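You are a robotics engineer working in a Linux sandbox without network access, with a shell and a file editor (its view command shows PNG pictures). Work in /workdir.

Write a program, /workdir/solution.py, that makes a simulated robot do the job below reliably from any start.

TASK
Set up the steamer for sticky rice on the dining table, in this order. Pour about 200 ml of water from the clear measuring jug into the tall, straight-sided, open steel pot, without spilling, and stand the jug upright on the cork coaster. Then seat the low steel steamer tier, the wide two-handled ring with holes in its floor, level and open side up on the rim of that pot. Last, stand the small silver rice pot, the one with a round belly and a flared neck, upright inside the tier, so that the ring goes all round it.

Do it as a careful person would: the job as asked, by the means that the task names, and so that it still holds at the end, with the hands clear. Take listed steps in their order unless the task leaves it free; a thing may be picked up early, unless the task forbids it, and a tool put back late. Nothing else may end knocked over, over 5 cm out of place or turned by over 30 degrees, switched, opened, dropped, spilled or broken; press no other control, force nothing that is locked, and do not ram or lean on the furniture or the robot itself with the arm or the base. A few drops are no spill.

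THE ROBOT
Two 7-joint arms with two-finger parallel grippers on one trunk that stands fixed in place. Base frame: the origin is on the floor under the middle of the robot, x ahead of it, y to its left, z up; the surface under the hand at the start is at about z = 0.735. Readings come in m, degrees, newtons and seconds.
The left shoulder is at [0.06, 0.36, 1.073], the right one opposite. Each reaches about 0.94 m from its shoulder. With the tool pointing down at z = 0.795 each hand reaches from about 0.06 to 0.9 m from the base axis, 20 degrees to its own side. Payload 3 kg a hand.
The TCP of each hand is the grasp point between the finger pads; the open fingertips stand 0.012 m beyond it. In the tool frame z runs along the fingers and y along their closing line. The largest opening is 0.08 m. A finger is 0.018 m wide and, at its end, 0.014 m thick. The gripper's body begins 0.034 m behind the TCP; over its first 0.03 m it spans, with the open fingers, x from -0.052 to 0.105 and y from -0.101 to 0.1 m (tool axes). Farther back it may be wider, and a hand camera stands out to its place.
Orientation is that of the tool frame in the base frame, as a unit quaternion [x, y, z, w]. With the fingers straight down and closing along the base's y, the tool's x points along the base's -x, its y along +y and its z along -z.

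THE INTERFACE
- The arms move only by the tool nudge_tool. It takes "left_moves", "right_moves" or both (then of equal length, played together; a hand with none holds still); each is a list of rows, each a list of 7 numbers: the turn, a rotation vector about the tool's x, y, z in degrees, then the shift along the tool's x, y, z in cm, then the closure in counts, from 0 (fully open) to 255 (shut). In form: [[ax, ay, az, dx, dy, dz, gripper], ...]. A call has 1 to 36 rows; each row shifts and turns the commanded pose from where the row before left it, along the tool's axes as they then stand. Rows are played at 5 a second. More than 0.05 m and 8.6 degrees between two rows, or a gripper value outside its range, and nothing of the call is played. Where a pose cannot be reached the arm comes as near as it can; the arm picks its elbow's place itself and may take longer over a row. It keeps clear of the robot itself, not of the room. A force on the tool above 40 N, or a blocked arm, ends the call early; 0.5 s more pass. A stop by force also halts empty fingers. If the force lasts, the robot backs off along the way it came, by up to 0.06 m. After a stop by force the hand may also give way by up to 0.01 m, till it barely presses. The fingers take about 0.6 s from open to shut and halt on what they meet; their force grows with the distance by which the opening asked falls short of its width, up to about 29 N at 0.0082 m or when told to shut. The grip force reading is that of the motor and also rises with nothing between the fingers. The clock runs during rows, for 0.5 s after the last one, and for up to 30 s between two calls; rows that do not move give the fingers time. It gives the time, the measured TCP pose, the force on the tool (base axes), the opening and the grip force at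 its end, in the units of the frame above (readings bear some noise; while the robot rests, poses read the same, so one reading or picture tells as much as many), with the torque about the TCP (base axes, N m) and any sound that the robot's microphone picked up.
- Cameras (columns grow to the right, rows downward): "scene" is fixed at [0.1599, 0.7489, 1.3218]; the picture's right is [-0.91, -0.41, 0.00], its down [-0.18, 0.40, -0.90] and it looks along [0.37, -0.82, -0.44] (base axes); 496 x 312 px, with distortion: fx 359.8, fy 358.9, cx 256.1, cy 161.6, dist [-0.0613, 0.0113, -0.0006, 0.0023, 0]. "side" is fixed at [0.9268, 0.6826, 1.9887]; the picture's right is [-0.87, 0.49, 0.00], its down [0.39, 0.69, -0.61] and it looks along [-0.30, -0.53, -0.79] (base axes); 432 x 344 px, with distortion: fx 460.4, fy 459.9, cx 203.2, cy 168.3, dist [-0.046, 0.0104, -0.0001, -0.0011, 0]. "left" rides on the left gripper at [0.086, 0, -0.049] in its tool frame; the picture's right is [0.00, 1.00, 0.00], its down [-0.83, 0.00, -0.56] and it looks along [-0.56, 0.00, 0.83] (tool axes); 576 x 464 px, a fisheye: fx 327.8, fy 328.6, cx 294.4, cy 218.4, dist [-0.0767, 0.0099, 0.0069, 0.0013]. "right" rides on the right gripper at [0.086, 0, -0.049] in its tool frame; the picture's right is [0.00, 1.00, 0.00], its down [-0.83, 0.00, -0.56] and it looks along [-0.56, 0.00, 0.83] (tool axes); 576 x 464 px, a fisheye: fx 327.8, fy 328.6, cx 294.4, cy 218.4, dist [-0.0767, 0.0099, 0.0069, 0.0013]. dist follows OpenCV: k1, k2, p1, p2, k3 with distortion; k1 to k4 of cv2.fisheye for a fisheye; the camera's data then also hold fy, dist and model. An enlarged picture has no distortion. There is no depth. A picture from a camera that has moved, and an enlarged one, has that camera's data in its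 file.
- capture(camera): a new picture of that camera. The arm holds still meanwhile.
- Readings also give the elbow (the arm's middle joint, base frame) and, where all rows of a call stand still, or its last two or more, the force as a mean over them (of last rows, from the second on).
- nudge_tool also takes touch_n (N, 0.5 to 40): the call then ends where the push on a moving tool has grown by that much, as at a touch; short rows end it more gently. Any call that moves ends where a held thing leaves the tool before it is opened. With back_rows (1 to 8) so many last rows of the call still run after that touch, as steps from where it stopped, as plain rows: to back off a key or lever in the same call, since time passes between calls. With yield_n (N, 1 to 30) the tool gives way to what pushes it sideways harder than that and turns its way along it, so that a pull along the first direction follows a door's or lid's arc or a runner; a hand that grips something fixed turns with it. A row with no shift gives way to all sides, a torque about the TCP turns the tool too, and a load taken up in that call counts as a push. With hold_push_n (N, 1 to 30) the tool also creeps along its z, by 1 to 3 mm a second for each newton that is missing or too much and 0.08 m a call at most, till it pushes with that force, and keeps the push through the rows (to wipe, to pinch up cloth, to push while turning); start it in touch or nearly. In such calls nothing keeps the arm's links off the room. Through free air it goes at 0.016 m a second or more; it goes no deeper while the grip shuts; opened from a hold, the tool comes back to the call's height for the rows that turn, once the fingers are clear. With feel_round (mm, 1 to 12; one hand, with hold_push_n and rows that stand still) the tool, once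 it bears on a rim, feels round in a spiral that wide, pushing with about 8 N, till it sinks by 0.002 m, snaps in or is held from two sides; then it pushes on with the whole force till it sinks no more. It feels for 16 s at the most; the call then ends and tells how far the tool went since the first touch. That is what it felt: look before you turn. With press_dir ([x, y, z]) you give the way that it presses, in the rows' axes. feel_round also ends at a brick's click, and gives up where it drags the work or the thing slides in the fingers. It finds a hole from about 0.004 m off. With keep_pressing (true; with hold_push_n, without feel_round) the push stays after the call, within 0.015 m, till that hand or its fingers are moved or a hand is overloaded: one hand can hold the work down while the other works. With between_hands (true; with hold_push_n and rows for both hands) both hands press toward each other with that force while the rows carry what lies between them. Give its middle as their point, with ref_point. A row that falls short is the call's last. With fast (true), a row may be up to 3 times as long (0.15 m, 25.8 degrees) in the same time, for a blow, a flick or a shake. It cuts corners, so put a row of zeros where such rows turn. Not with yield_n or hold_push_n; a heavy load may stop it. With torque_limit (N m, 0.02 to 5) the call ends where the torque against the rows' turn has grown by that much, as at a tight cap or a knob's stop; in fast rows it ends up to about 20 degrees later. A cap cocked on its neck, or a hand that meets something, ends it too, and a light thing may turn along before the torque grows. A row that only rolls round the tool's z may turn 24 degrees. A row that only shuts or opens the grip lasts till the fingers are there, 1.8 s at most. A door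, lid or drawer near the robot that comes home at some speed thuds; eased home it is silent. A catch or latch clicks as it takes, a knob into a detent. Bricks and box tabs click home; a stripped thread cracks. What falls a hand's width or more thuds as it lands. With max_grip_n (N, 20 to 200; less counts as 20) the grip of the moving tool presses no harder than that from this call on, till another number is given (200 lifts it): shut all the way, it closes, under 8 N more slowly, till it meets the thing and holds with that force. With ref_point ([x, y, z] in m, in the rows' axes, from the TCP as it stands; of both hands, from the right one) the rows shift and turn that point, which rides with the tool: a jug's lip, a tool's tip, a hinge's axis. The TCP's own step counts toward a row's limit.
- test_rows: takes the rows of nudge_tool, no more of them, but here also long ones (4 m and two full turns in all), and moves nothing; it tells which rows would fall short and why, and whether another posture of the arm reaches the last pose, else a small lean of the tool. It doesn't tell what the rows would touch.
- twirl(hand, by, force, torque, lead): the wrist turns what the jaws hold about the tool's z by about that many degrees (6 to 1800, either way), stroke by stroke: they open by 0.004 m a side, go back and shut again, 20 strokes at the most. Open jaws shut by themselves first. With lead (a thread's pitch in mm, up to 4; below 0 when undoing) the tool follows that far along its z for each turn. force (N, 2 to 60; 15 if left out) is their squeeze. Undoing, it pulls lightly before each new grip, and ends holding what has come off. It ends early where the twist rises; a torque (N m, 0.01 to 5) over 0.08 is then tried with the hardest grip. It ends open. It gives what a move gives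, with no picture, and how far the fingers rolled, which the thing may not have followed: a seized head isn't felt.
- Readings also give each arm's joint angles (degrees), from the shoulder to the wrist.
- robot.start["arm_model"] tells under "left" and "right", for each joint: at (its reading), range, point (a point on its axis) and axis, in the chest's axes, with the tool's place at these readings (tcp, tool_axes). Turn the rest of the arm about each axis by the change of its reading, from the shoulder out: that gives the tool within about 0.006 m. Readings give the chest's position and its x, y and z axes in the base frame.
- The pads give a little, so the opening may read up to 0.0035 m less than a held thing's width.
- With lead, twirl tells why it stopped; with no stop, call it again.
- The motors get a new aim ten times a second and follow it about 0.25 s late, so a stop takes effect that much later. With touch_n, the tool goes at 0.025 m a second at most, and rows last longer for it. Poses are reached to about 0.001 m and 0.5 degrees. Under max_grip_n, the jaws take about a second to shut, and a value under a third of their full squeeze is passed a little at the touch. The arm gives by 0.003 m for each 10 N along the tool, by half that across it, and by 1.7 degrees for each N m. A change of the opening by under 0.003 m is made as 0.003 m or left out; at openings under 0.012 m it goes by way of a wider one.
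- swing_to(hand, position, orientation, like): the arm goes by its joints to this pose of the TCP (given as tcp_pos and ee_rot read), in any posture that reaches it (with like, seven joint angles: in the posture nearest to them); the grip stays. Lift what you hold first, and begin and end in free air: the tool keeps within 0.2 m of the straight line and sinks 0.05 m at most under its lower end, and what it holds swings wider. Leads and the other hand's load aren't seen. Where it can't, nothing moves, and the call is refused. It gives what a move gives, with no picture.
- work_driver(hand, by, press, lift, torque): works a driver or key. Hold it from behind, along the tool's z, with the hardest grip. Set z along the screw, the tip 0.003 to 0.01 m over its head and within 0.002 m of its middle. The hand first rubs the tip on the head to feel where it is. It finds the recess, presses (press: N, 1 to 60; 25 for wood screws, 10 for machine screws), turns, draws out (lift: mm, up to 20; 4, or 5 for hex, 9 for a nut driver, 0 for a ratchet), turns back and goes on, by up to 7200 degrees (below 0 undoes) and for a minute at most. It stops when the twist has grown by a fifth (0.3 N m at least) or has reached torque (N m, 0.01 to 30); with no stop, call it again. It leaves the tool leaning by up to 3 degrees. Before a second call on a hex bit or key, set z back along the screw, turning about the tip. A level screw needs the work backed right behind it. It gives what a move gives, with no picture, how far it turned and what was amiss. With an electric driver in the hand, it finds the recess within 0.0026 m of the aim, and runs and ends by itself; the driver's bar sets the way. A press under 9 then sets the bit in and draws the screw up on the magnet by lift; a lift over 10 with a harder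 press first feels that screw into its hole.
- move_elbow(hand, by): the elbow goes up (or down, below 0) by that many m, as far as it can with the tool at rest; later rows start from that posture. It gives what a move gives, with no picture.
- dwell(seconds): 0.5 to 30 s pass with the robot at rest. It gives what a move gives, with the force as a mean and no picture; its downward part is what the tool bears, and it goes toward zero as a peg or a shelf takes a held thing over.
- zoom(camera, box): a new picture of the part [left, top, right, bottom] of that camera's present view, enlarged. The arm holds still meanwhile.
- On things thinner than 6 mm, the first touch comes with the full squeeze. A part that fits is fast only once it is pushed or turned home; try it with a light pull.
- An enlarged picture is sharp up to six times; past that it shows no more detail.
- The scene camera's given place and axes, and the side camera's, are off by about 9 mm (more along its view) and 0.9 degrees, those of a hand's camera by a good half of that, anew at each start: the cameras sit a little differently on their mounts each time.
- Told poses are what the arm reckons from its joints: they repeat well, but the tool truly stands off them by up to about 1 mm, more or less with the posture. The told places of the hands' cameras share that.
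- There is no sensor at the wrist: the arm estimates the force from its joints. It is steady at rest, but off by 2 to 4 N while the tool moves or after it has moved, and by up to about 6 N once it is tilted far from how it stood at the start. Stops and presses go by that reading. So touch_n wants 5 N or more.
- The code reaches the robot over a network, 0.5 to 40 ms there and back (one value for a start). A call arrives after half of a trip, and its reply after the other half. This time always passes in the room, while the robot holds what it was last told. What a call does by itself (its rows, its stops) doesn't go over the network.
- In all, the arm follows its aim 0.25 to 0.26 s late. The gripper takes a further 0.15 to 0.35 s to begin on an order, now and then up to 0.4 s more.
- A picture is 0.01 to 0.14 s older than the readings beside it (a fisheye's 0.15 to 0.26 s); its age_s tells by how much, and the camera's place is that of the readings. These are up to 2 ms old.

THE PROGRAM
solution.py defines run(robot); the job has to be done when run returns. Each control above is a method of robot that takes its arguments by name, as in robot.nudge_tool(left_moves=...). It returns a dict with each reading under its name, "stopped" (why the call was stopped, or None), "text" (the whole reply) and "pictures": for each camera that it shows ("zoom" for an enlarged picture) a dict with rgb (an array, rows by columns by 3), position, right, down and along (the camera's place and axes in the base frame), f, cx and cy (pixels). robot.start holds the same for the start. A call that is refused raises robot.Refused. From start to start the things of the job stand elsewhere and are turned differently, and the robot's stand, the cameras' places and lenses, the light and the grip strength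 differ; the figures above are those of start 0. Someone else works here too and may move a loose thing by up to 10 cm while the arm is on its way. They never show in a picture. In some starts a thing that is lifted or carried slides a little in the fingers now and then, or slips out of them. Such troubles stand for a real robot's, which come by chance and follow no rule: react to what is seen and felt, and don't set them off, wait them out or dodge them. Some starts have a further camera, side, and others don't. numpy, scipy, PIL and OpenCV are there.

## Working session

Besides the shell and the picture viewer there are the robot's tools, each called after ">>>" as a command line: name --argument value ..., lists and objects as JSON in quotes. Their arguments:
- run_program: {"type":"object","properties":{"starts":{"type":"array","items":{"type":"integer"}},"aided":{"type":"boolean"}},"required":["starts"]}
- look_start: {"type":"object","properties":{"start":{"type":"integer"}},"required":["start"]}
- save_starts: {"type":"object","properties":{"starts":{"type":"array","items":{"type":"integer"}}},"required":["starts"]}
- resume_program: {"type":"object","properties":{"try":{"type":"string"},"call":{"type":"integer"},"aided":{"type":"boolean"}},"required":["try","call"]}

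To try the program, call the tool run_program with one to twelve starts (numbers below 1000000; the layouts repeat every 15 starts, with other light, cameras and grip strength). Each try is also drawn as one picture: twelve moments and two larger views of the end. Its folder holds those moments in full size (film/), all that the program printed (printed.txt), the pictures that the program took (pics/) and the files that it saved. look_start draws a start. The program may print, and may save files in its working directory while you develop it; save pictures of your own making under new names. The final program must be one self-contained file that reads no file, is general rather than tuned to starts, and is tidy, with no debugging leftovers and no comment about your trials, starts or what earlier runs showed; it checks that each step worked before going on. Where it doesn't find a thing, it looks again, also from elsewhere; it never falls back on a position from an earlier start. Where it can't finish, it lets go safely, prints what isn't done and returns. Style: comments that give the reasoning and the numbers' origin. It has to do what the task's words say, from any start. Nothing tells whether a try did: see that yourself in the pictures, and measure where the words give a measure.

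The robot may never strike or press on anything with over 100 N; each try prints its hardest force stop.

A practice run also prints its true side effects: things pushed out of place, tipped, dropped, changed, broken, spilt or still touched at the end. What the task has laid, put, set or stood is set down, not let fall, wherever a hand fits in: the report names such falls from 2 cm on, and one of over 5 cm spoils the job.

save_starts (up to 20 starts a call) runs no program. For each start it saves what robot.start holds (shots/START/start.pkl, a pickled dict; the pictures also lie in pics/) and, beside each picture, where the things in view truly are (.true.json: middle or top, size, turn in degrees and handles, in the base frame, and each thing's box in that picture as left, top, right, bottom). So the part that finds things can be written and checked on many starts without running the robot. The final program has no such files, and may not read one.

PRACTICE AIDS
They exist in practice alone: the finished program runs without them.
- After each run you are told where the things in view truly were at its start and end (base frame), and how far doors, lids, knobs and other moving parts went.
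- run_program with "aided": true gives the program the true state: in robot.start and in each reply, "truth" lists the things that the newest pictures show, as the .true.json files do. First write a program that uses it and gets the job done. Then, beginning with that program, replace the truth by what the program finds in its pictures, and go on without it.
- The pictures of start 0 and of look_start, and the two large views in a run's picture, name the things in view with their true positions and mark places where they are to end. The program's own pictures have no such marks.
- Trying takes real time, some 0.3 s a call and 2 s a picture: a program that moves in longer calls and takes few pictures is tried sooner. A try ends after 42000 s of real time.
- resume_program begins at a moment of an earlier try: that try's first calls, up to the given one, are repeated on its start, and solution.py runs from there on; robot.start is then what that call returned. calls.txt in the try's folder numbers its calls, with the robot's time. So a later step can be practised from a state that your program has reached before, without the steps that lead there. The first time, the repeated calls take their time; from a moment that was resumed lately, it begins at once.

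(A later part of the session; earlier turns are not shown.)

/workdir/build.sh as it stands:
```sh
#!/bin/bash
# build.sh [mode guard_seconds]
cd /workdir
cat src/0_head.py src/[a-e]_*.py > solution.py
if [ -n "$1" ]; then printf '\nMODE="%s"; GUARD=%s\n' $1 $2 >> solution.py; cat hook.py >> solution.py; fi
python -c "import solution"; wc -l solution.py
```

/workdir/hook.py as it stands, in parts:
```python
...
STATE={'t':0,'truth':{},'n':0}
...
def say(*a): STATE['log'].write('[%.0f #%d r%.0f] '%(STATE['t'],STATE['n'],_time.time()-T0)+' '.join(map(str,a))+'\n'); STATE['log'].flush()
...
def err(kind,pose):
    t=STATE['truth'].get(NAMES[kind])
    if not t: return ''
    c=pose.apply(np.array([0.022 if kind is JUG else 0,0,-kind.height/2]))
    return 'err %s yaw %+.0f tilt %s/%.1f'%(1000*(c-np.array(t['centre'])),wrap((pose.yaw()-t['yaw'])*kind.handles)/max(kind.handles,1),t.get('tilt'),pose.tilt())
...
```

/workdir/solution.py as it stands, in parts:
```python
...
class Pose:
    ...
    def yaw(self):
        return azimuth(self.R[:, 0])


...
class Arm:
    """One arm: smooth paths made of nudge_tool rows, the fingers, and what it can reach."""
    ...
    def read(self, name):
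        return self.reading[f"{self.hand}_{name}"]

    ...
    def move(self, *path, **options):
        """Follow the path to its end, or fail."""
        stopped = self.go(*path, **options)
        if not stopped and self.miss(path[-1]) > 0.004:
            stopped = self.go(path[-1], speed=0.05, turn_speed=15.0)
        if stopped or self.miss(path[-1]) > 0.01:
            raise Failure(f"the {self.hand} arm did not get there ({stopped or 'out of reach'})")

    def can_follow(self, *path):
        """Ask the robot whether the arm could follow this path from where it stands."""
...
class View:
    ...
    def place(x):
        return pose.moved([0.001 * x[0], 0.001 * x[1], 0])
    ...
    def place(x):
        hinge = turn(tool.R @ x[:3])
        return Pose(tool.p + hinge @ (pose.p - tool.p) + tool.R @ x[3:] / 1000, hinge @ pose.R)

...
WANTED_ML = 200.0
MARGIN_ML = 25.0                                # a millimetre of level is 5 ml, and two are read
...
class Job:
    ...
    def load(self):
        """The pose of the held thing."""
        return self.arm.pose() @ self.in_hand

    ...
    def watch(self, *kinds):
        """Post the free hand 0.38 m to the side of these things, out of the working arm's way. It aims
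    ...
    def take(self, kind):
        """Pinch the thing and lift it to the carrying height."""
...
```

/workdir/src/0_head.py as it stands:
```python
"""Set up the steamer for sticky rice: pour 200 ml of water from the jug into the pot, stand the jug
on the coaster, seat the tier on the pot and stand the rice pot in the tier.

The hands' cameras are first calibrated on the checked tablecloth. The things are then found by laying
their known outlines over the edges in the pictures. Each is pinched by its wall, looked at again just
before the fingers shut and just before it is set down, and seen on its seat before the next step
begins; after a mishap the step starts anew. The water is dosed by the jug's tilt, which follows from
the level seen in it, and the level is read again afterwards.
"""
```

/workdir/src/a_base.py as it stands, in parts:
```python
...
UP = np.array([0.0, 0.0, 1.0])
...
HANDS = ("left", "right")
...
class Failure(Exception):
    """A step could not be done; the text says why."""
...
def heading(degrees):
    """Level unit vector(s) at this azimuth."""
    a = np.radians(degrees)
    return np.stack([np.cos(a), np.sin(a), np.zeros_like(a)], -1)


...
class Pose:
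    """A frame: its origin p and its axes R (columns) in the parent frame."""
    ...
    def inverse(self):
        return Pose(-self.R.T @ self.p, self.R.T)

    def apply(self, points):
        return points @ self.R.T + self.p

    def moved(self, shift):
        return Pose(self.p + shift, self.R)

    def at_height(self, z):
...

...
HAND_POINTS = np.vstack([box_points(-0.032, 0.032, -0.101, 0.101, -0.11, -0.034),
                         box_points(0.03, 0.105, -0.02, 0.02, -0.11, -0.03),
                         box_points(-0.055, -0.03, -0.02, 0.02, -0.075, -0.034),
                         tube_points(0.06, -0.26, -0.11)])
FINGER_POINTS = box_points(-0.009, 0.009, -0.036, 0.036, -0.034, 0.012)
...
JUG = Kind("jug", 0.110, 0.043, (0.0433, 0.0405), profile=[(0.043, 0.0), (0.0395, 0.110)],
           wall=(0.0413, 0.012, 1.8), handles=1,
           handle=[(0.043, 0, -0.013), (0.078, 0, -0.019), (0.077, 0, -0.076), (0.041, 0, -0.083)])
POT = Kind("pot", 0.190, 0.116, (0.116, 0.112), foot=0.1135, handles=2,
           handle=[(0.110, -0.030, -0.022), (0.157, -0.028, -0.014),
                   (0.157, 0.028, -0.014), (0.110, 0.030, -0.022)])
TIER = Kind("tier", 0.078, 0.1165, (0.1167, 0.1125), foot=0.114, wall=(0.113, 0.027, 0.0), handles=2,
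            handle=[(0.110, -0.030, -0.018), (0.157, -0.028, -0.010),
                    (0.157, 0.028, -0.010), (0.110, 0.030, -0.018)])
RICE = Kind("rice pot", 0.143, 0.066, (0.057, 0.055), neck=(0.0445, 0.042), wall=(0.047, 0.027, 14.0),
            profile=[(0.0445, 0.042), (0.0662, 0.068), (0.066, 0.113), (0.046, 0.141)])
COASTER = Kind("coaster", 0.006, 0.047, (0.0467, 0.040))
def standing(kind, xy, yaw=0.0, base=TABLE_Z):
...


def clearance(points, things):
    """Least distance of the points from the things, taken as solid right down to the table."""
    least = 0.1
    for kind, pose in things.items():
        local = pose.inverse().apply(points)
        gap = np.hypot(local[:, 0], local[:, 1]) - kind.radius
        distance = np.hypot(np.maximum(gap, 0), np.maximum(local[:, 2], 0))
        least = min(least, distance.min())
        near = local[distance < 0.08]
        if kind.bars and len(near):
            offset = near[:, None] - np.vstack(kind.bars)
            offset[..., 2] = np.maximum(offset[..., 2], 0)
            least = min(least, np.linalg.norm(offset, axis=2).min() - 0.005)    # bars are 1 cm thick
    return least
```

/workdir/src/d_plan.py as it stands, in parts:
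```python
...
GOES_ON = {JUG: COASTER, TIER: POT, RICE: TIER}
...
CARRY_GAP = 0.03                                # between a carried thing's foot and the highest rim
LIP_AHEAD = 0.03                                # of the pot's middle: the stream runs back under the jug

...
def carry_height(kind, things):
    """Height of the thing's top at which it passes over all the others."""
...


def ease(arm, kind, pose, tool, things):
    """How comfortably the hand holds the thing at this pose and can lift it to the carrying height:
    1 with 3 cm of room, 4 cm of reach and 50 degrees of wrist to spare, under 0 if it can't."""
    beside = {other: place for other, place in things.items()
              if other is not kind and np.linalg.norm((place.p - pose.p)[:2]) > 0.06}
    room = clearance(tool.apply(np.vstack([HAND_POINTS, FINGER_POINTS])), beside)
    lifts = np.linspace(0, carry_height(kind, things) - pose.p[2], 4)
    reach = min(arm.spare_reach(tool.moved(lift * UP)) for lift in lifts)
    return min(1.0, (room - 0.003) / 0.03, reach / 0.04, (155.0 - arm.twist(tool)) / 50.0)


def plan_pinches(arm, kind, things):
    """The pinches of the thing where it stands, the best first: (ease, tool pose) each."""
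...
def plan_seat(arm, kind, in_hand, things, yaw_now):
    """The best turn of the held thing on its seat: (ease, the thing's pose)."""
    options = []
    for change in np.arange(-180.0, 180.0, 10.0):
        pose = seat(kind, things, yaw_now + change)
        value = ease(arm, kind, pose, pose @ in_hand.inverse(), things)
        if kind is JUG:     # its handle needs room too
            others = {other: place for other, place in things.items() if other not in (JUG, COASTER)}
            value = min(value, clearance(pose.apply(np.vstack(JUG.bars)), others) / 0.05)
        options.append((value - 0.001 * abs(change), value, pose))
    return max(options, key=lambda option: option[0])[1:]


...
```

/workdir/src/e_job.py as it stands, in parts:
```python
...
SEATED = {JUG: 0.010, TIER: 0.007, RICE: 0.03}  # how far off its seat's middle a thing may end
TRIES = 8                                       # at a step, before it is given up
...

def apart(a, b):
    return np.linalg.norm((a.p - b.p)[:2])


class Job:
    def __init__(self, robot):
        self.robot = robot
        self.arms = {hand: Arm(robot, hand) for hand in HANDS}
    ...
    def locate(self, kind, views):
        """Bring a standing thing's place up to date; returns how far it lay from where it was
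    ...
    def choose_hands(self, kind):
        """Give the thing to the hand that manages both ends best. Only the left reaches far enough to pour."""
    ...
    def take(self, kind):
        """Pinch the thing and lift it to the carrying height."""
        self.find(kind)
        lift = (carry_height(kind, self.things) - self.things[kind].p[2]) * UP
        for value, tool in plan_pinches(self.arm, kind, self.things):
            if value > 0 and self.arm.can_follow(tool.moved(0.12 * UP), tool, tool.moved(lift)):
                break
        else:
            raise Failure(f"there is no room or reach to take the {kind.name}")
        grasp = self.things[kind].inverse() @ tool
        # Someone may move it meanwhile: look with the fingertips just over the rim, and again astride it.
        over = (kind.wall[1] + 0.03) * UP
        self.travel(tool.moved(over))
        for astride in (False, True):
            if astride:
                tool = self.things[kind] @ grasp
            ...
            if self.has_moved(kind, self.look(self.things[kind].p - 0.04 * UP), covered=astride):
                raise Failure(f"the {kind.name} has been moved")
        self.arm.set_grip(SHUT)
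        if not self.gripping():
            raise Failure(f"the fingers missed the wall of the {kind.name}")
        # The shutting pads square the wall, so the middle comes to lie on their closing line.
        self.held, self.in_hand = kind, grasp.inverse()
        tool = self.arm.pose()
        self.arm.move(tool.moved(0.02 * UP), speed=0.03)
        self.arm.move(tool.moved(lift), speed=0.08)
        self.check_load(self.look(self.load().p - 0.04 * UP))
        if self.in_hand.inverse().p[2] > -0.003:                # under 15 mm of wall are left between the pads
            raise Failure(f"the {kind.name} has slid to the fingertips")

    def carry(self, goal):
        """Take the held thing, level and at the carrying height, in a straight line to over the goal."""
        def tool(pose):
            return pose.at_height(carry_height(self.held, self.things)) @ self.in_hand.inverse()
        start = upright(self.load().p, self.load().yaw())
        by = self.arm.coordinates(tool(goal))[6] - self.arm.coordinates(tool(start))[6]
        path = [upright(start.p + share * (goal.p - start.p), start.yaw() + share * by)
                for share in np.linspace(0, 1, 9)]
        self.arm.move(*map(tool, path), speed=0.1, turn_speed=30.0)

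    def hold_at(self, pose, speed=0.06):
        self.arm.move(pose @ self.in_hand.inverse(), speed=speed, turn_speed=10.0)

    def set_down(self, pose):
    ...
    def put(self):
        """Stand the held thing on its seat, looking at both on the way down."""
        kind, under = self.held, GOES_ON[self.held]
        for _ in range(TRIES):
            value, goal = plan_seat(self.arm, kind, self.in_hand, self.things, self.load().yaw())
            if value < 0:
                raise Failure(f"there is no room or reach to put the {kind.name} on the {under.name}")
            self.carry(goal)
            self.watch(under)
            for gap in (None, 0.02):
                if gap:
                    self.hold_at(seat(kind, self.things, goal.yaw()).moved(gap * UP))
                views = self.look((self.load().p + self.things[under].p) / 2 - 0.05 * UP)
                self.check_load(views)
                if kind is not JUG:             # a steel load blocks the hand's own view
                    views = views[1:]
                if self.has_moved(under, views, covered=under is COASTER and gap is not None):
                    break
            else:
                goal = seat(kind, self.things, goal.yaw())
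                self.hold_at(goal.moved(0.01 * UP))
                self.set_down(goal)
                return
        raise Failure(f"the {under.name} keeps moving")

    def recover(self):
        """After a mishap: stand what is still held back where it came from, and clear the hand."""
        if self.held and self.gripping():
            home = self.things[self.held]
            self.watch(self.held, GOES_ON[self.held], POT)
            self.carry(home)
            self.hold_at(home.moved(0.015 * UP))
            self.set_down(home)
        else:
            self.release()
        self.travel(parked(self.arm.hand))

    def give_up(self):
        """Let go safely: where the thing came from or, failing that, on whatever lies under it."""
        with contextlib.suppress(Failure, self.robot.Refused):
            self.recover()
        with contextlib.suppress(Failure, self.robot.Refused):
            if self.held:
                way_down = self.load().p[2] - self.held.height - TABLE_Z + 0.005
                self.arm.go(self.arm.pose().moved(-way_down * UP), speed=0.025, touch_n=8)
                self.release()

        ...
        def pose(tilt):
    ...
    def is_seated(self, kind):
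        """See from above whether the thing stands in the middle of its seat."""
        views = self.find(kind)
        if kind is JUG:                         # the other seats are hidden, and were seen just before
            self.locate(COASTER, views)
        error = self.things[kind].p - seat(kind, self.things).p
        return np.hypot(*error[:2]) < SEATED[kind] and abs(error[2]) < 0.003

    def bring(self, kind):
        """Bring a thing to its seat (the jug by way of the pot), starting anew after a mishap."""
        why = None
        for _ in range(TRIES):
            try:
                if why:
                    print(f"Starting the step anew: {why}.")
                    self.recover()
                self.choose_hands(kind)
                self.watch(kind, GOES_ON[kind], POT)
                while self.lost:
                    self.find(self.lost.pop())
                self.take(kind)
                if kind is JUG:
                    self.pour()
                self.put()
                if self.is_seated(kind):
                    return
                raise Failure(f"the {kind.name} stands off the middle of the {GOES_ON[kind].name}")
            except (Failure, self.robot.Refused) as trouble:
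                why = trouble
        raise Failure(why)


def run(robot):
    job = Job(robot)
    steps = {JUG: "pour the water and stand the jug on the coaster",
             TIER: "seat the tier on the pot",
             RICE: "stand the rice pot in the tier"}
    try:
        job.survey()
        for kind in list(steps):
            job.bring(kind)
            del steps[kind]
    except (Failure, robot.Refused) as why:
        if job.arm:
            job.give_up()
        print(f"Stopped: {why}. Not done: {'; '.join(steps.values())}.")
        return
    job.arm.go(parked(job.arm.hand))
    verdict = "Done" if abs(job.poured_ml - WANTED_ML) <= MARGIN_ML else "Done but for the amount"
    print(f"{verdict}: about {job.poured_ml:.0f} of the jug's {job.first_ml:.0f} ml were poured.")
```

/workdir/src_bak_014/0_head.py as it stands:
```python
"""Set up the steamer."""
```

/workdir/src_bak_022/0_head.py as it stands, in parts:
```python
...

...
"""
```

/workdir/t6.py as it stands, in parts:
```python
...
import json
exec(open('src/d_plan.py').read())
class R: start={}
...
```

View /workdir/v/m.png

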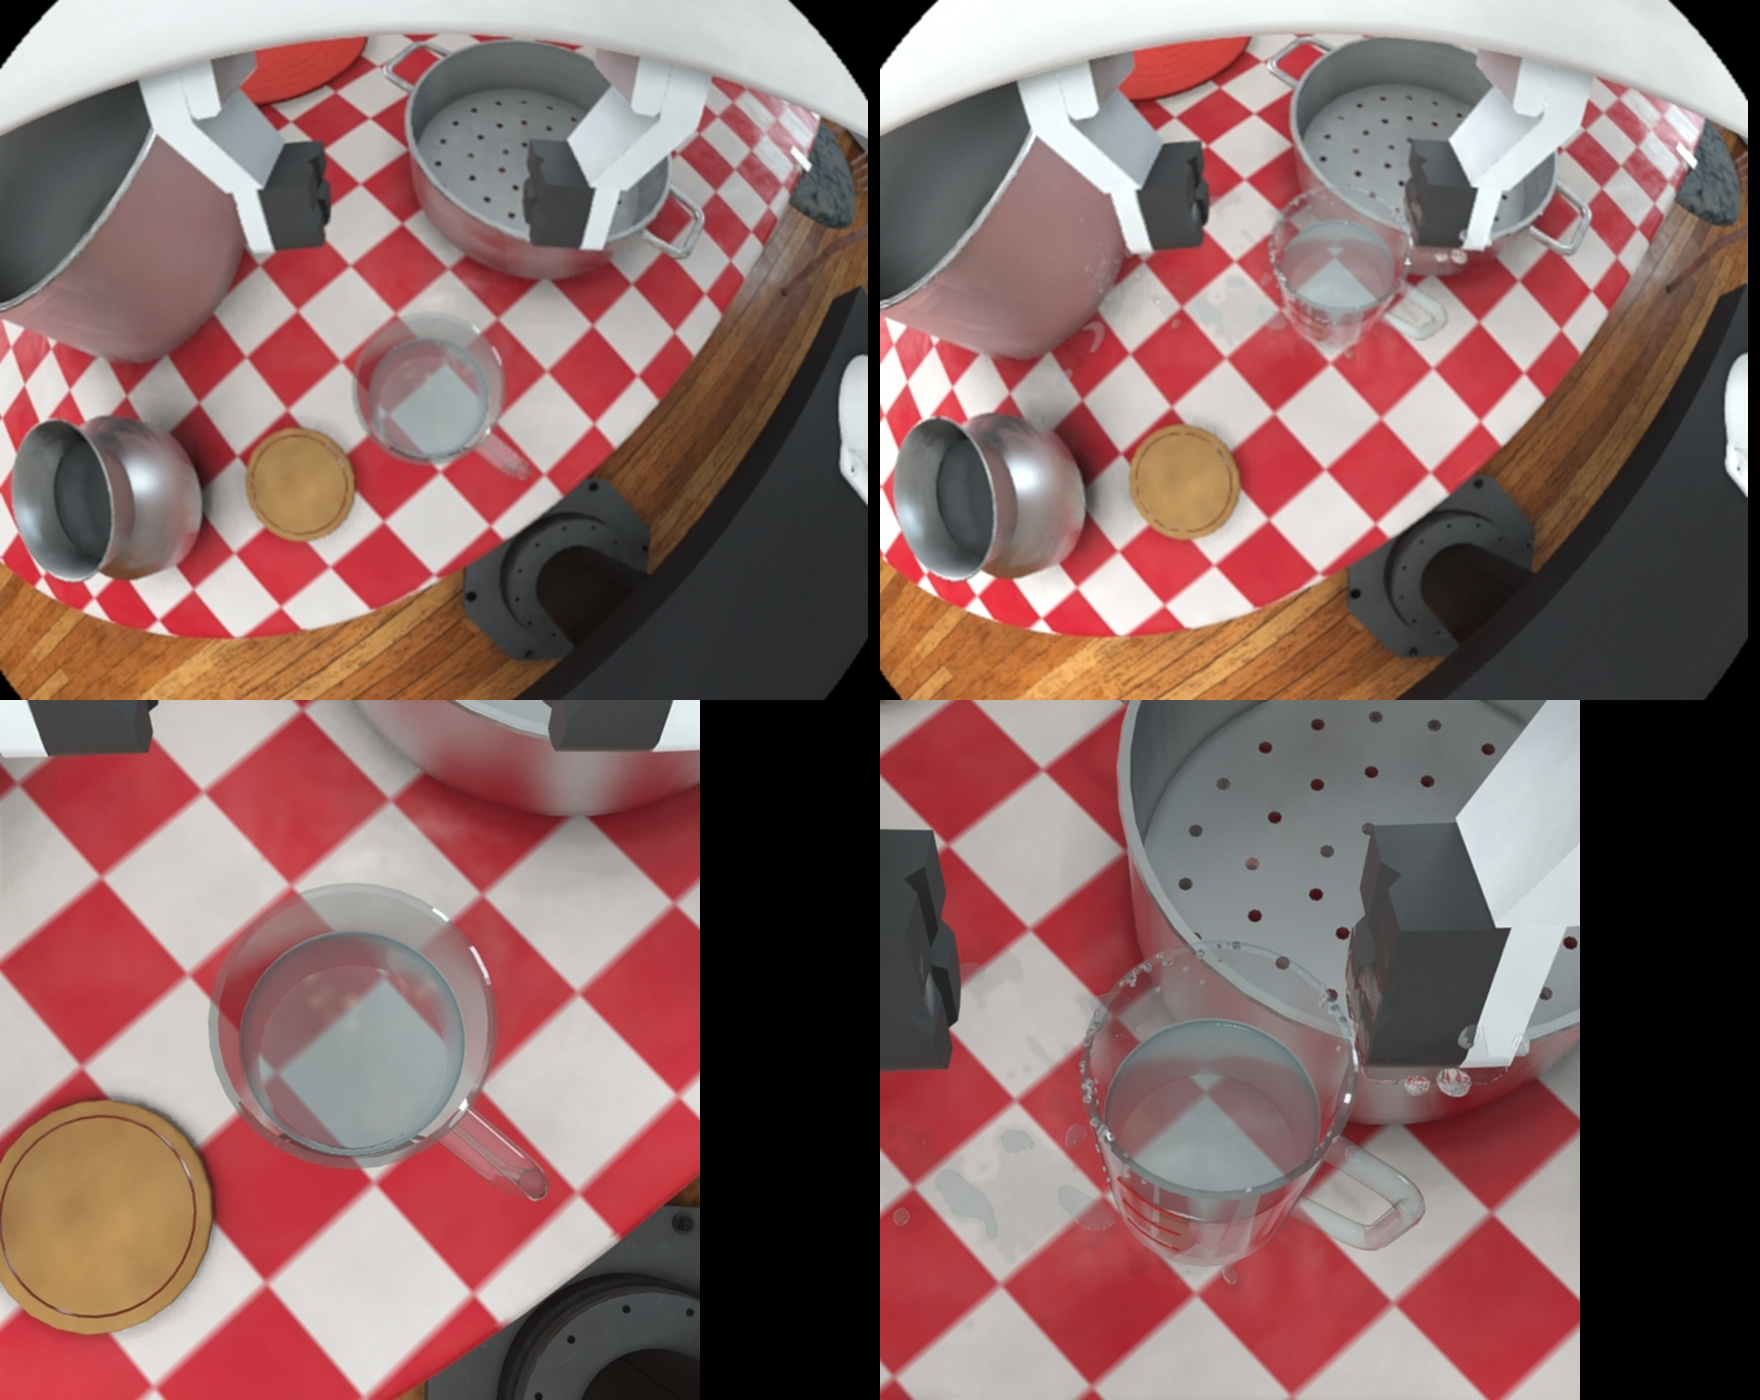

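```bash
cd /workdir && cp -r src src_bak_028 && python - <<'EOF'
def sub(p,*pairs):
    s=open(p).read()
    for old,new in pairs:
        assert s.count(old)==1,(p,old)
        s=s.replace(old,new)
    open(p,'w').write(s)

sub('src/a_base.py',
('''def clearance(points, things):
    """Least distance of the points from the things, taken as solid right down to the table."""
''','''def apart(a, b):
    return np.linalg.norm((a.p - b.p)[:2])


def clearance(points, things, rising=True):
    """Least distance of the points from the things: all the way up from there, or just where they are."""
'''),
('''            offset[..., 2] = np.maximum(offset[..., 2], 0)
''','''            if rising:
                offset[..., 2] = np.maximum(offset[..., 2], 0)
'''))

sub('src/d_plan.py',
('''LIP_AHEAD = 0.03 ''','''HOVER = 0.01 * UP                               # off the table, and still under the pot's handles
LIP_AHEAD = 0.03 '''),
('''def ease(arm, kind, pose, tool, things):
''','''def beside(kind, pose, things):
    """Those of the things that stand beside this one at this pose, and not under it."""
    return {other: place for other, place in things.items()
            if other is not kind and apart(place, pose) > 0.06 and place.p[2] > pose.p[2] - kind.height + 0.02}


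def sidestep(kind, pose, tool, things):
    """A thing may stand under another's handle. This is the shortest level shift after which it can
    rise with 15 mm to spare, or else the roomiest one; None if it is hemmed in."""
    others = beside(kind, pose, things)
    points = np.vstack([pose.apply(kind.points), tool.apply(HAND_POINTS)]) + HOVER
    on_the_way = min(0.012, clearance(points, others, rising=False)) - 0.002    # no closer than it stands
    best, most = None, 0.003
    for length in np.arange(0.0, 0.125, 0.01):
        for shift in length * heading(np.arange(0.0, 360.0 if length else 1.0, 15.0)):
            room = clearance(points + shift, others)
            if room > most and all(clearance(points + share * shift, others, rising=False) > on_the_way
                                   for share in (0.2, 0.4, 0.6, 0.8)):
                best, most = shift, room
        if most > 0.015:
            break
    return best


def ease(arm, kind, pose, tool, things):
'''),
('''    beside = {other: place for other, place in things.items()
              if other is not kind and np.linalg.norm((place.p - pose.p)[:2]) > 0.06}
    room = clearance(tool.apply(np.vstack([HAND_POINTS, FINGER_POINTS])), beside)
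''','''    room = clearance(tool.apply(np.vstack([HAND_POINTS, FINGER_POINTS])), beside(kind, pose, things))
'''),
('''            others = {other: place for other, place in things.items() if other not in (JUG, COASTER)}
            value = min(value, clearance(pose.apply(np.vstack(JUG.bars)), others) / 0.05)
''','''            value = min(value, clearance(pose.apply(np.vstack(JUG.bars)), beside(kind, pose, things)) / 0.05)
'''))

sub('src/e_job.py',
('''def apart(a, b):
    return np.linalg.norm((a.p - b.p)[:2])


''',''),
('''            if value > 0 and self.arm.can_follow(tool.moved(0.12 * UP), tool, tool.moved(lift)):
                break
''','''            aside = sidestep(kind, self.things[kind], tool, self.things) if value > 0 else None
            if aside is not None and self.arm.can_follow(tool.moved(0.12 * UP), tool, tool.moved(aside + lift)):
                break
'''),
('''        self.arm.move(tool.moved(0.02 * UP), speed=0.03)
        self.arm.move(tool.moved(lift), speed=0.08)
''','''        self.arm.move(tool.moved(HOVER), tool.moved(aside + HOVER), tool.moved(aside + 2 * HOVER), speed=0.03)
        self.arm.move(tool.moved(aside + lift), speed=0.08)
'''),
('''        """Take the held thing, level and at the carrying height, in a straight line to over the goal."""
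        def tool(pose):
            return pose.at_height(carry_height(self.held, self.things)) @ self.in_hand.inverse()
''','''        """Take the held thing, level and at the carrying height, to where it can come down to the goal."""
        def tool(pose):
            return pose.at_height(carry_height(self.held, self.things)) @ self.in_hand.inverse()
        aside = sidestep(self.held, goal, goal @ self.in_hand.inverse(), self.things)
        if aside is None:
            raise Failure(f"there is no room to put the {self.held.name} down")
        goal = goal.moved(aside)
'''),
('''    def hold_at(self, pose, speed=0.06):
        self.arm.move(pose @ self.in_hand.inverse(), speed=speed, turn_speed=10.0)
''','''    def hold_at(self, pose):
        """Bring the held thing down to the pose's height, and then across to it."""
        tool = pose @ self.in_hand.inverse()
        down = Pose([*self.arm.pose().p[:2], tool.p[2]], tool.R)
        self.arm.move(down, tool, speed=0.06, turn_speed=10.0)
'''),
('''        for _ in range(TRIES):
            value, goal = plan_seat(''','''        for _ in range(TRIES):
            if kind is RICE and self.tier_has_shifted():
                raise Failure("the tier has shifted on the pot")
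            value, goal = plan_seat('''),
('''                self.hold_at(goal.moved(0.01 * UP))
''','''                self.hold_at(goal.moved(HOVER))
'''),
('''            self.hold_at(home.moved(0.015 * UP))
''','''            self.hold_at(home.moved(HOVER))
'''),
('''        if kind is JUG:                         # the other seats are hidden, and were seen just before
            self.locate(COASTER, views)
''','''        if kind is not TIER:                    # which hides the pot's rim; that was seen just before
            self.locate(GOES_ON[kind], views)
'''),
('''    def bring(self, kind):
''','''    def tier_has_shifted(self):
        """Whether the seated tier was since seen off the pot's middle, beyond the 4 mm that a look may err."""
        return apart(self.things[TIER], self.things[POT]) > SEATED[TIER] + 0.004

    def bring(self, kind):
'''),
('''                    self.recover()
                self.choose_hands(kind)
''','''                    self.recover()
                if kind is RICE and self.tier_has_shifted() and apart(self.things[RICE], self.things[TIER]) > 0.1:
                    self.bring(TIER)            # it can be seated again as long as it is empty
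                self.choose_hands(kind)
'''),
('''    verdict = "Done" if abs(job.poured_ml - WANTED_ML) <= MARGIN_ML else "Done but for the amount"
    print(f"{verdict}: about {job.poured_ml:.0f} of the jug's {job.first_ml:.0f} ml were poured.")
''','''    print(f"The steamer is set up, with about {job.poured_ml:.0f} of the jug's {job.first_ml:.0f} ml in the pot.")
    if abs(job.poured_ml - WANTED_ML) > MARGIN_ML:
        print(f"Not done: that is not the {WANTED_ML:.0f} ml asked for.")
    if job.tier_has_shifted():
        print("Not done: the tier no longer sits in the middle of the pot.")
'''))
EOF
./build.sh; awk 'length>115' solution.py; python - <<'EOF'
import json,glob,time,numpy as np
import solution as S
from solution import *
NAMES={JUG:'measuring jug',POT:'steamer pot',TIER:'steamer tier',RICE:'sticky rice pot',COASTER:'cork coaster'}
class R: start={}
arms={h:Arm(R,h) for h in HANDS}
th={POT:standing(POT,(0.717,0.199),-95),TIER:standing(TIER,(0.7155,0.2005),124,0.925),RICE:standing(RICE,(0.580,0.356)),COASTER:standing(COASTER,(0.46,0.19)),JUG:standing(JUG,(0.46,0.19),-85,0.741)}
t=time.time(); v,tool=plan_pinches(arms['left'],RICE,th)[0]; t1=time.time(); print(v,sidestep(RICE,th[RICE],tool,th),t1-t,time.time()-t1)
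EOF
ls shots | tr '\n' ' '
```

```text
1174 solution.py
0.2545228017347739 [-0.02        0.03464102  0.        ] 0.11501884460449219 0.1239464282989502
0 1 10 11 12 13 14 2 3 4 5 6 7 8 9 
```

```bash
cd /workdir && cat > t25.py <<'EOF'
import json,glob,time,sys,numpy as np
from solution import *
NAMES={JUG:'measuring jug',POT:'steamer pot',TIER:'steamer tier',RICE:'sticky rice pot',COASTER:'cork coaster'}
class R: start={}
def world(k):
    th={}
    for f in glob.glob(f'shots/{k}/**/*.true.json',recursive=True):
        d=json.load(open(f))
        for t in (d if isinstance(d,list) else d.get('things',d)): th[t['name']]=t
    return {q:standing(q,np.array(th[n]['centre'])-(0.022*heading(th[n]['yaw']) if q is JUG else 0),th[n]['yaw']) for q,n in NAMES.items()}
rng=np.random.default_rng(int(sys.argv[1]))
def shove(job,kind):
    for _ in range(50):
        p=job.things[kind].moved(rng.uniform(0.05,0.1)*heading(rng.uniform(0,360)))
        if clearance(p.apply(kind.points),{o:q for o,q in job.things.items() if o is not kind},rising=False)>0.008: job.things[kind]=p; return
def step(job,kind):
    job.choose_hands(kind); T=job.things
    for v,tool in plan_pinches(job.arm,kind,T):
        a=sidestep(kind,T[kind],tool,T) if v>0 else None
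        if a is not None: break
    else: return '%s NOPINCH(%.2f)'%(kind.name[:4],plan_pinches(job.arm,kind,T)[0][0]),False
    ih=tool.inverse()@T[kind]; v2,goal=plan_seat(job.arm,kind,ih,T,T[kind].yaw())
    b=sidestep(kind,goal,goal@ih.inverse(),T); T[kind]=goal
    return '%s %s e%.2f/%.2f a%.0f/%s'%(kind.name[:4],job.arm.hand[0],v,v2,100*np.linalg.norm(a),'NONE' if b is None else round(100*np.linalg.norm(b))),v2>0 and b is not None
N=int(sys.argv[2])
for k in range(15):
    for n in range(N):
        job=Job(R); job.things=world(k); out=[]; moved=None if n==0 else (RICE,RICE,TIER,JUG)[n%4]
        for kind in (JUG,TIER,RICE):
            if kind is moved: shove(job,kind)
            s,ok=step(job,kind); out.append(s)
            if not ok: out.append('FAIL'); break
        print(k,moved.name[:4] if moved else 'none',' | '.join(out),flush=True)
EOF
export OMP_NUM_THREADS=1 OPENBLAS_NUM_THREADS=1; (timeout 560 python t25.py 1 17 > /tmp/mc1.txt & timeout 560 python t25.py 2 17 > /tmp/mc2.txt; wait); grep none /tmp/mc1.txt; cat /tmp/mc?.txt | wc -l; grep -h FAIL /tmp/mc?.txt; echo; grep -hE "a[1-9]|/[1-9][0-9]*( |$)|e0\.[0-2]" /tmp/mc?.txt | grep -v FAIL | head -70
```

```text
0 none jug l e1.00/1.00 a0/0 | tier r e1.00/1.00 a0/0 | rice l e1.00/1.00 a0/0
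1 none jug l e0.67/1.00 a0/0 | tier r e1.00/1.00 a0/0 | rice l e1.00/1.00 a0/0
2 none jug l e0.76/0.83 a0/0 | tier r e1.00/1.00 a0/0 | rice l e1.00/1.00 a0/0
3 none jug l e1.00/0.61 a0/0 | tier r e1.00/1.00 a0/0 | rice l e1.00/1.00 a0/0
4 none jug l e1.00/0.58 a0/0 | tier r e1.00/1.00 a0/0 | rice l e1.00/1.00 a0/0
5 none jug l e1.00/1.00 a0/0 | tier r e1.00/1.00 a0/0 | rice l e1.00/1.00 a0/0
6 none jug l e1.00/1.00 a0/0 | tier r e1.00/1.00 a0/0 | rice l e1.00/1.00 a0/0
7 none jug l e1.00/0.46 a0/0 | tier l e1.00/1.00 a0/0 | rice l e1.00/1.00 a0/0
8 none jug l e1.00/0.71 a0/0 | tier r e1.00/1.00 a0/0 | rice l e1.00/1.00 a0/0
9 none jug l e1.00/0.29 a0/1 | tier l e1.00/1.00 a0/0 | rice l e1.00/1.00 a0/0
10 none jug l e0.69/1.00 a0/0 | tier r e1.00/1.00 a0/0 | rice l e1.00/1.00 a0/0
11 none jug l e1.00/1.00 a0/0 | tier l e1.00/1.00 a0/0 | rice l e1.00/1.00 a0/0
12 none jug l e1.00/0.65 a0/0 | tier r e1.00/1.00 a0/0 | rice l e1.00/1.00 a0/0
13 none jug l e1.00/1.00 a0/0 | tier r e1.00/1.00 a0/0 | rice l e1.00/1.00 a0/0
14 none jug l e1.00/0.68 a0/0 | tier r e1.00/1.00 a0/0 | rice l e1.00/1.00 a0/0
510
10 jug jug NOPINCH(-0.10) | FAIL

0 rice jug l e1.00/1.00 a0/0 | tier r e1.00/1.00 a0/0 | rice l e1.00/1.00 a2/0
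1 rice jug l e0.67/1.00 a0/0 | tier r e1.00/1.00 a0/0 | rice l e1.00/1.00 a1/0
1 rice jug l e0.67/1.00 a0/0 | tier r e1.00/1.00 a0/0 | rice l e0.98/1.00 a1/0
1 rice jug l e0.67/1.00 a0/0 | tier r e1.00/1.00 a0/0 | rice l e1.00/1.00 a1/0
2 jug jug l e1.00/0.61 a1/0 | tier r e1.00/1.00 a0/0 | rice l e1.00/1.00 a0/0
6 rice jug l e1.00/1.00 a0/0 | tier r e1.00/1.00 a0/0 | rice l e0.56/1.00 a3/0
6 rice jug l e1.00/1.00 a0/0 | tier r e1.00/1.00 a0/0 | rice l e1.00/1.00 a1/0
6 rice jug l e1.00/1.00 a0/0 | tier r e1.00/1.00 a0/0 | rice l e1.00/1.00 a1/0
9 none jug l e1.00/0.29 a0/1 | tier l e1.00/1.00 a0/0 | rice l e1.00/1.00 a0/0
9 rice jug l e1.00/0.29 a0/1 | tier l e1.00/1.00 a0/0 | rice l e1.00/1.00 a0/0
9 tier jug l e1.00/0.29 a0/1 | tier l e1.00/1.00 a0/0 | rice l e1.00/1.00 a0/0
9 rice jug l e1.00/0.29 a0/1 | tier l e1.00/1.00 a0/0 | rice l e1.00/1.00 a0/0
9 rice jug l e1.00/0.29 a0/1 | tier l e1.00/1.00 a0/0 | rice l e1.00/1.00 a0/0
9 tier jug l e1.00/0.29 a0/1 | tier l e1.00/1.00 a0/0 | rice l e1.00/1.00 a0/0
9 rice jug l e1.00/0.29 a0/1 | tier l e1.00/1.00 a0/0 | rice l e1.00/1.00 a0/0
9 rice jug l e1.00/0.29 a0/1 | tier l e1.00/1.00 a0/0 | rice l e1.00/1.00 a0/0
9 tier jug l e1.00/0.29 a0/1 | tier l e1.00/1.00 a0/0 | rice l e1.00/1.00 a0/0
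9 jug jug l e0.41/0.53 a1/0 | tier l e1.00/1.00 a0/0 | rice l e1.00/1.00 a0/0
9 rice jug l e1.00/0.29 a0/1 | tier l e1.00/1.00 a0/0 | rice l e0.99/1.00 a0/0
9 rice jug l e1.00/0.29 a0/1 | tier l e1.00/1.00 a0/0 | rice l e1.00/1.00 a0/0
9 tier jug l e1.00/0.29 a0/1 | tier l e1.00/1.00 a0/0 | rice l e1.00/1.00 a0/0
9 rice jug l e1.00/0.29 a0/1 | tier l e1.00/1.00 a0/0 | rice l e1.00/1.00 a0/0
11 rice jug l e1.00/1.00 a0/0 | tier l e1.00/1.00 a0/0 | rice l e0.79/1.00 a2/0
11 rice jug l e1.00/1.00 a0/0 | tier l e1.00/1.00 a0/0 | rice l e0.67/1.00 a3/0
14 rice jug l e1.00/0.68 a0/0 | tier r e1.00/1.00 a0/0 | rice l e1.00/1.00 a1/0
14 rice jug l e1.00/0.68 a0/0 | tier r e1.00/1.00 a0/0 | rice l e1.00/1.00 a1/0
14 jug jug l e1.00/0.58 a1/0 | tier r e1.00/1.00 a0/0 | rice l e1.00/1.00 a0/0
0 rice jug l e1.00/1.00 a0/0 | tier r e1.00/1.00 a0/0 | rice l e0.80/1.00 a2/0
2 rice jug l e0.76/0.83 a0/0 | tier r e1.00/1.00 a0/0 | rice l e0.38/1.00 a3/0
2 jug jug l e1.00/0.61 a1/0 | tier r e1.00/1.00 a0/0 | rice l e1.00/1.00 a0/0
3 rice jug l e1.00/0.61 a0/0 | tier r e1.00/1.00 a0/0 | rice l e1.00/1.00 a1/0
4 jug jug l e0.27/0.68 a1/0 | tier r e1.00/1.00 a0/0 | rice l e1.00/1.00 a0/0
4 rice jug l e1.00/0.58 a0/0 | tier r e1.00/1.00 a0/0 | rice l e0.20/1.00 a4/0
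5 rice jug l e1.00/1.00 a0/0 | tier r e1.00/1.00 a0/0 | rice l e1.00/1.00 a1/0
7 rice jug l e1.00/0.46 a0/0 | tier l e1.00/1.00 a0/0 | rice l e1.00/1.00 a1/0
8 jug jug l e0.73/0.88 a1/0 | tier r e1.00/1.00 a0/0 | rice l e1.00/1.00 a0/0
9 none jug l e1.00/0.29 a0/1 | tier l e1.00/1.00 a0/0 | rice l e1.00/1.00 a0/0
9 rice jug l e1.00/0.29 a0/1 | tier l e1.00/1.00 a0/0 | rice l e1.00/1.00 a0/0
9 tier jug l e1.00/0.29 a0/1 | tier l e1.00/1.00 a0/0 | rice l e1.00/1.00 a0/0
9 rice jug l e1.00/0.29 a0/1 | tier l e1.00/1.00 a0/0 | rice l e1.00/1.00 a0/0
9 rice jug l e1.00/0.29 a0/1 | tier l e1.00/1.00 a0/0 | rice l e1.00/1.00 a0/0
9 tier jug l e1.00/0.29 a0/1 | tier l e1.00/1.00 a0/0 | rice l e1.00/1.00 a0/0
9 rice jug l e1.00/0.29 a0/1 | tier l e1.00/1.00 a0/0 | rice l e1.00/1.00 a0/0
9 rice jug l e1.00/0.29 a0/1 | tier l e1.00/1.00 a0/0 | rice l e1.00/1.00 a0/0
9 tier jug l e1.00/0.29 a0/1 | tier l e1.00/1.00 a0/0 | rice l e1.00/1.00 a0/0
9 rice jug l e1.00/0.29 a0/1 | tier l e1.00/1.00 a0/0 | rice l e1.00/1.00 a0/0
9 rice jug l e1.00/0.29 a0/1 | tier l e1.00/1.00 a0/0 | rice l e1.00/1.00 a0/0
9 tier jug l e1.00/0.29 a0/1 | tier l e1.00/1.00 a0/0 | rice l e1.00/1.00 a0/0
9 rice jug l e1.00/0.29 a0/1 | tier l e1.00/1.00 a0/0 | rice l e1.00/1.00 a0/0
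10 jug jug l e0.02/1.00 a2/0 | tier r e1.00/1.00 a0/0 | rice l e1.00/1.00 a0/0
10 rice jug l e0.69/1.00 a0/0 | tier r e1.00/1.00 a0/0 | rice l e1.00/1.00 a1/0
11 rice jug l e1.00/1.00 a0/0 | tier l e1.00/1.00 a0/0 | rice l e0.02/1.00 a5/0
11 rice jug l e1.00/1.00 a0/0 | tier l e1.00/1.00 a0/0 | rice l e1.00/1.00 a2/0
11 jug jug l e1.00/1.00 a1/0 | tier l e1.00/1.00 a0/0 | rice l e1.00/1.00 a0/0
11 rice jug l e1.00/1.00 a0/0 | tier l e1.00/1.00 a0/0 | rice l e1.00/1.00 a1/0
13 rice jug l e1.00/1.00 a0/0 | tier r e1.00/1.00 a0/0 | rice l e1.00/1.00 a1/0
13 tier jug l e1.00/1.00 a0/0 | tier r e1.00/1.00 a1/0 | rice l e1.00/1.00 a0/0
14 rice jug l e1.00/0.68 a0/0 | tier r e1.00/1.00 a0/0 | rice l e1.00/1.00 a1/0
```

```bash
cd /workdir && cat > hook2.py <<'EOF'

_ss=sidestep
def sidestep(kind,pose,tool,things):
    r=_ss(kind,pose,tool,things); say('  sidestep',kind.name,None if r is None else 1000*r); return r
_bring=Job.bring; DONE=set()
def scenario():
    c=STATE['job'].robot.start['truth']; c=[t for t in c if t['name']==NAMES[RICE]][0]['centre']
    for xy,s in (((0.684,0.385),'pot'),((0.521,0.311),'tier'),((0.481,0.33),'tier'),((0.541,0.228),'tier'),((0.504,0.284),'shift'),((0.509,0.247),'shift'),((0.521,0.319),'shift')):
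        if np.hypot(c[0]-xy[0],c[1]-xy[1])<0.003: return s
def _b(s,kind):
    sc=scenario(); first=kind not in DONE; DONE.add(kind)
    if first and kind is RICE and sc in ('pot','tier'):
        over=s.things[POT if sc=='pot' else TIER]
        xy=min((over.p+0.2*heading(over.yaw()+k) for k in (0,180)),key=lambda p:np.linalg.norm((p-s.things[RICE].p)[:2]))
        try:
            s.choose_hands(kind); s.watch(kind,TIER,POT); s.take(kind)
            s.things[RICE]=max((standing(RICE,xy,y) for y in range(0,360,10)),key=lambda p:ease(s.arm,RICE,p,p@s.in_hand.inverse(),s.things))
            say('PLANT at',s.things[RICE].p*1000,ease(s.arm,RICE,s.things[RICE],s.things[RICE]@s.in_hand.inverse(),s.things))
        except Failure as e: say('plant failed',e)
        s.recover()
    if first and kind is TIER and sc=='shift':
        sd=s.set_down; s.set_down=lambda p:(s.hold_at(p.moved([0,0.017,0.01])),sd(p.moved([0,0.017,0])))
        iss=s.is_seated; s.is_seated=lambda k:(iss(k),True)[1]
        _bring(s,kind); del s.set_down,s.is_seated
        s.things[TIER]=s.things[TIER].moved([0,-0.017,0]); return
    _bring(s,kind)
Job.bring=_b
EOF
./build.sh dry 4000 && cat hook2.py >> solution.py && python -c "import solution"
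```

```text
1255 solution.py
```

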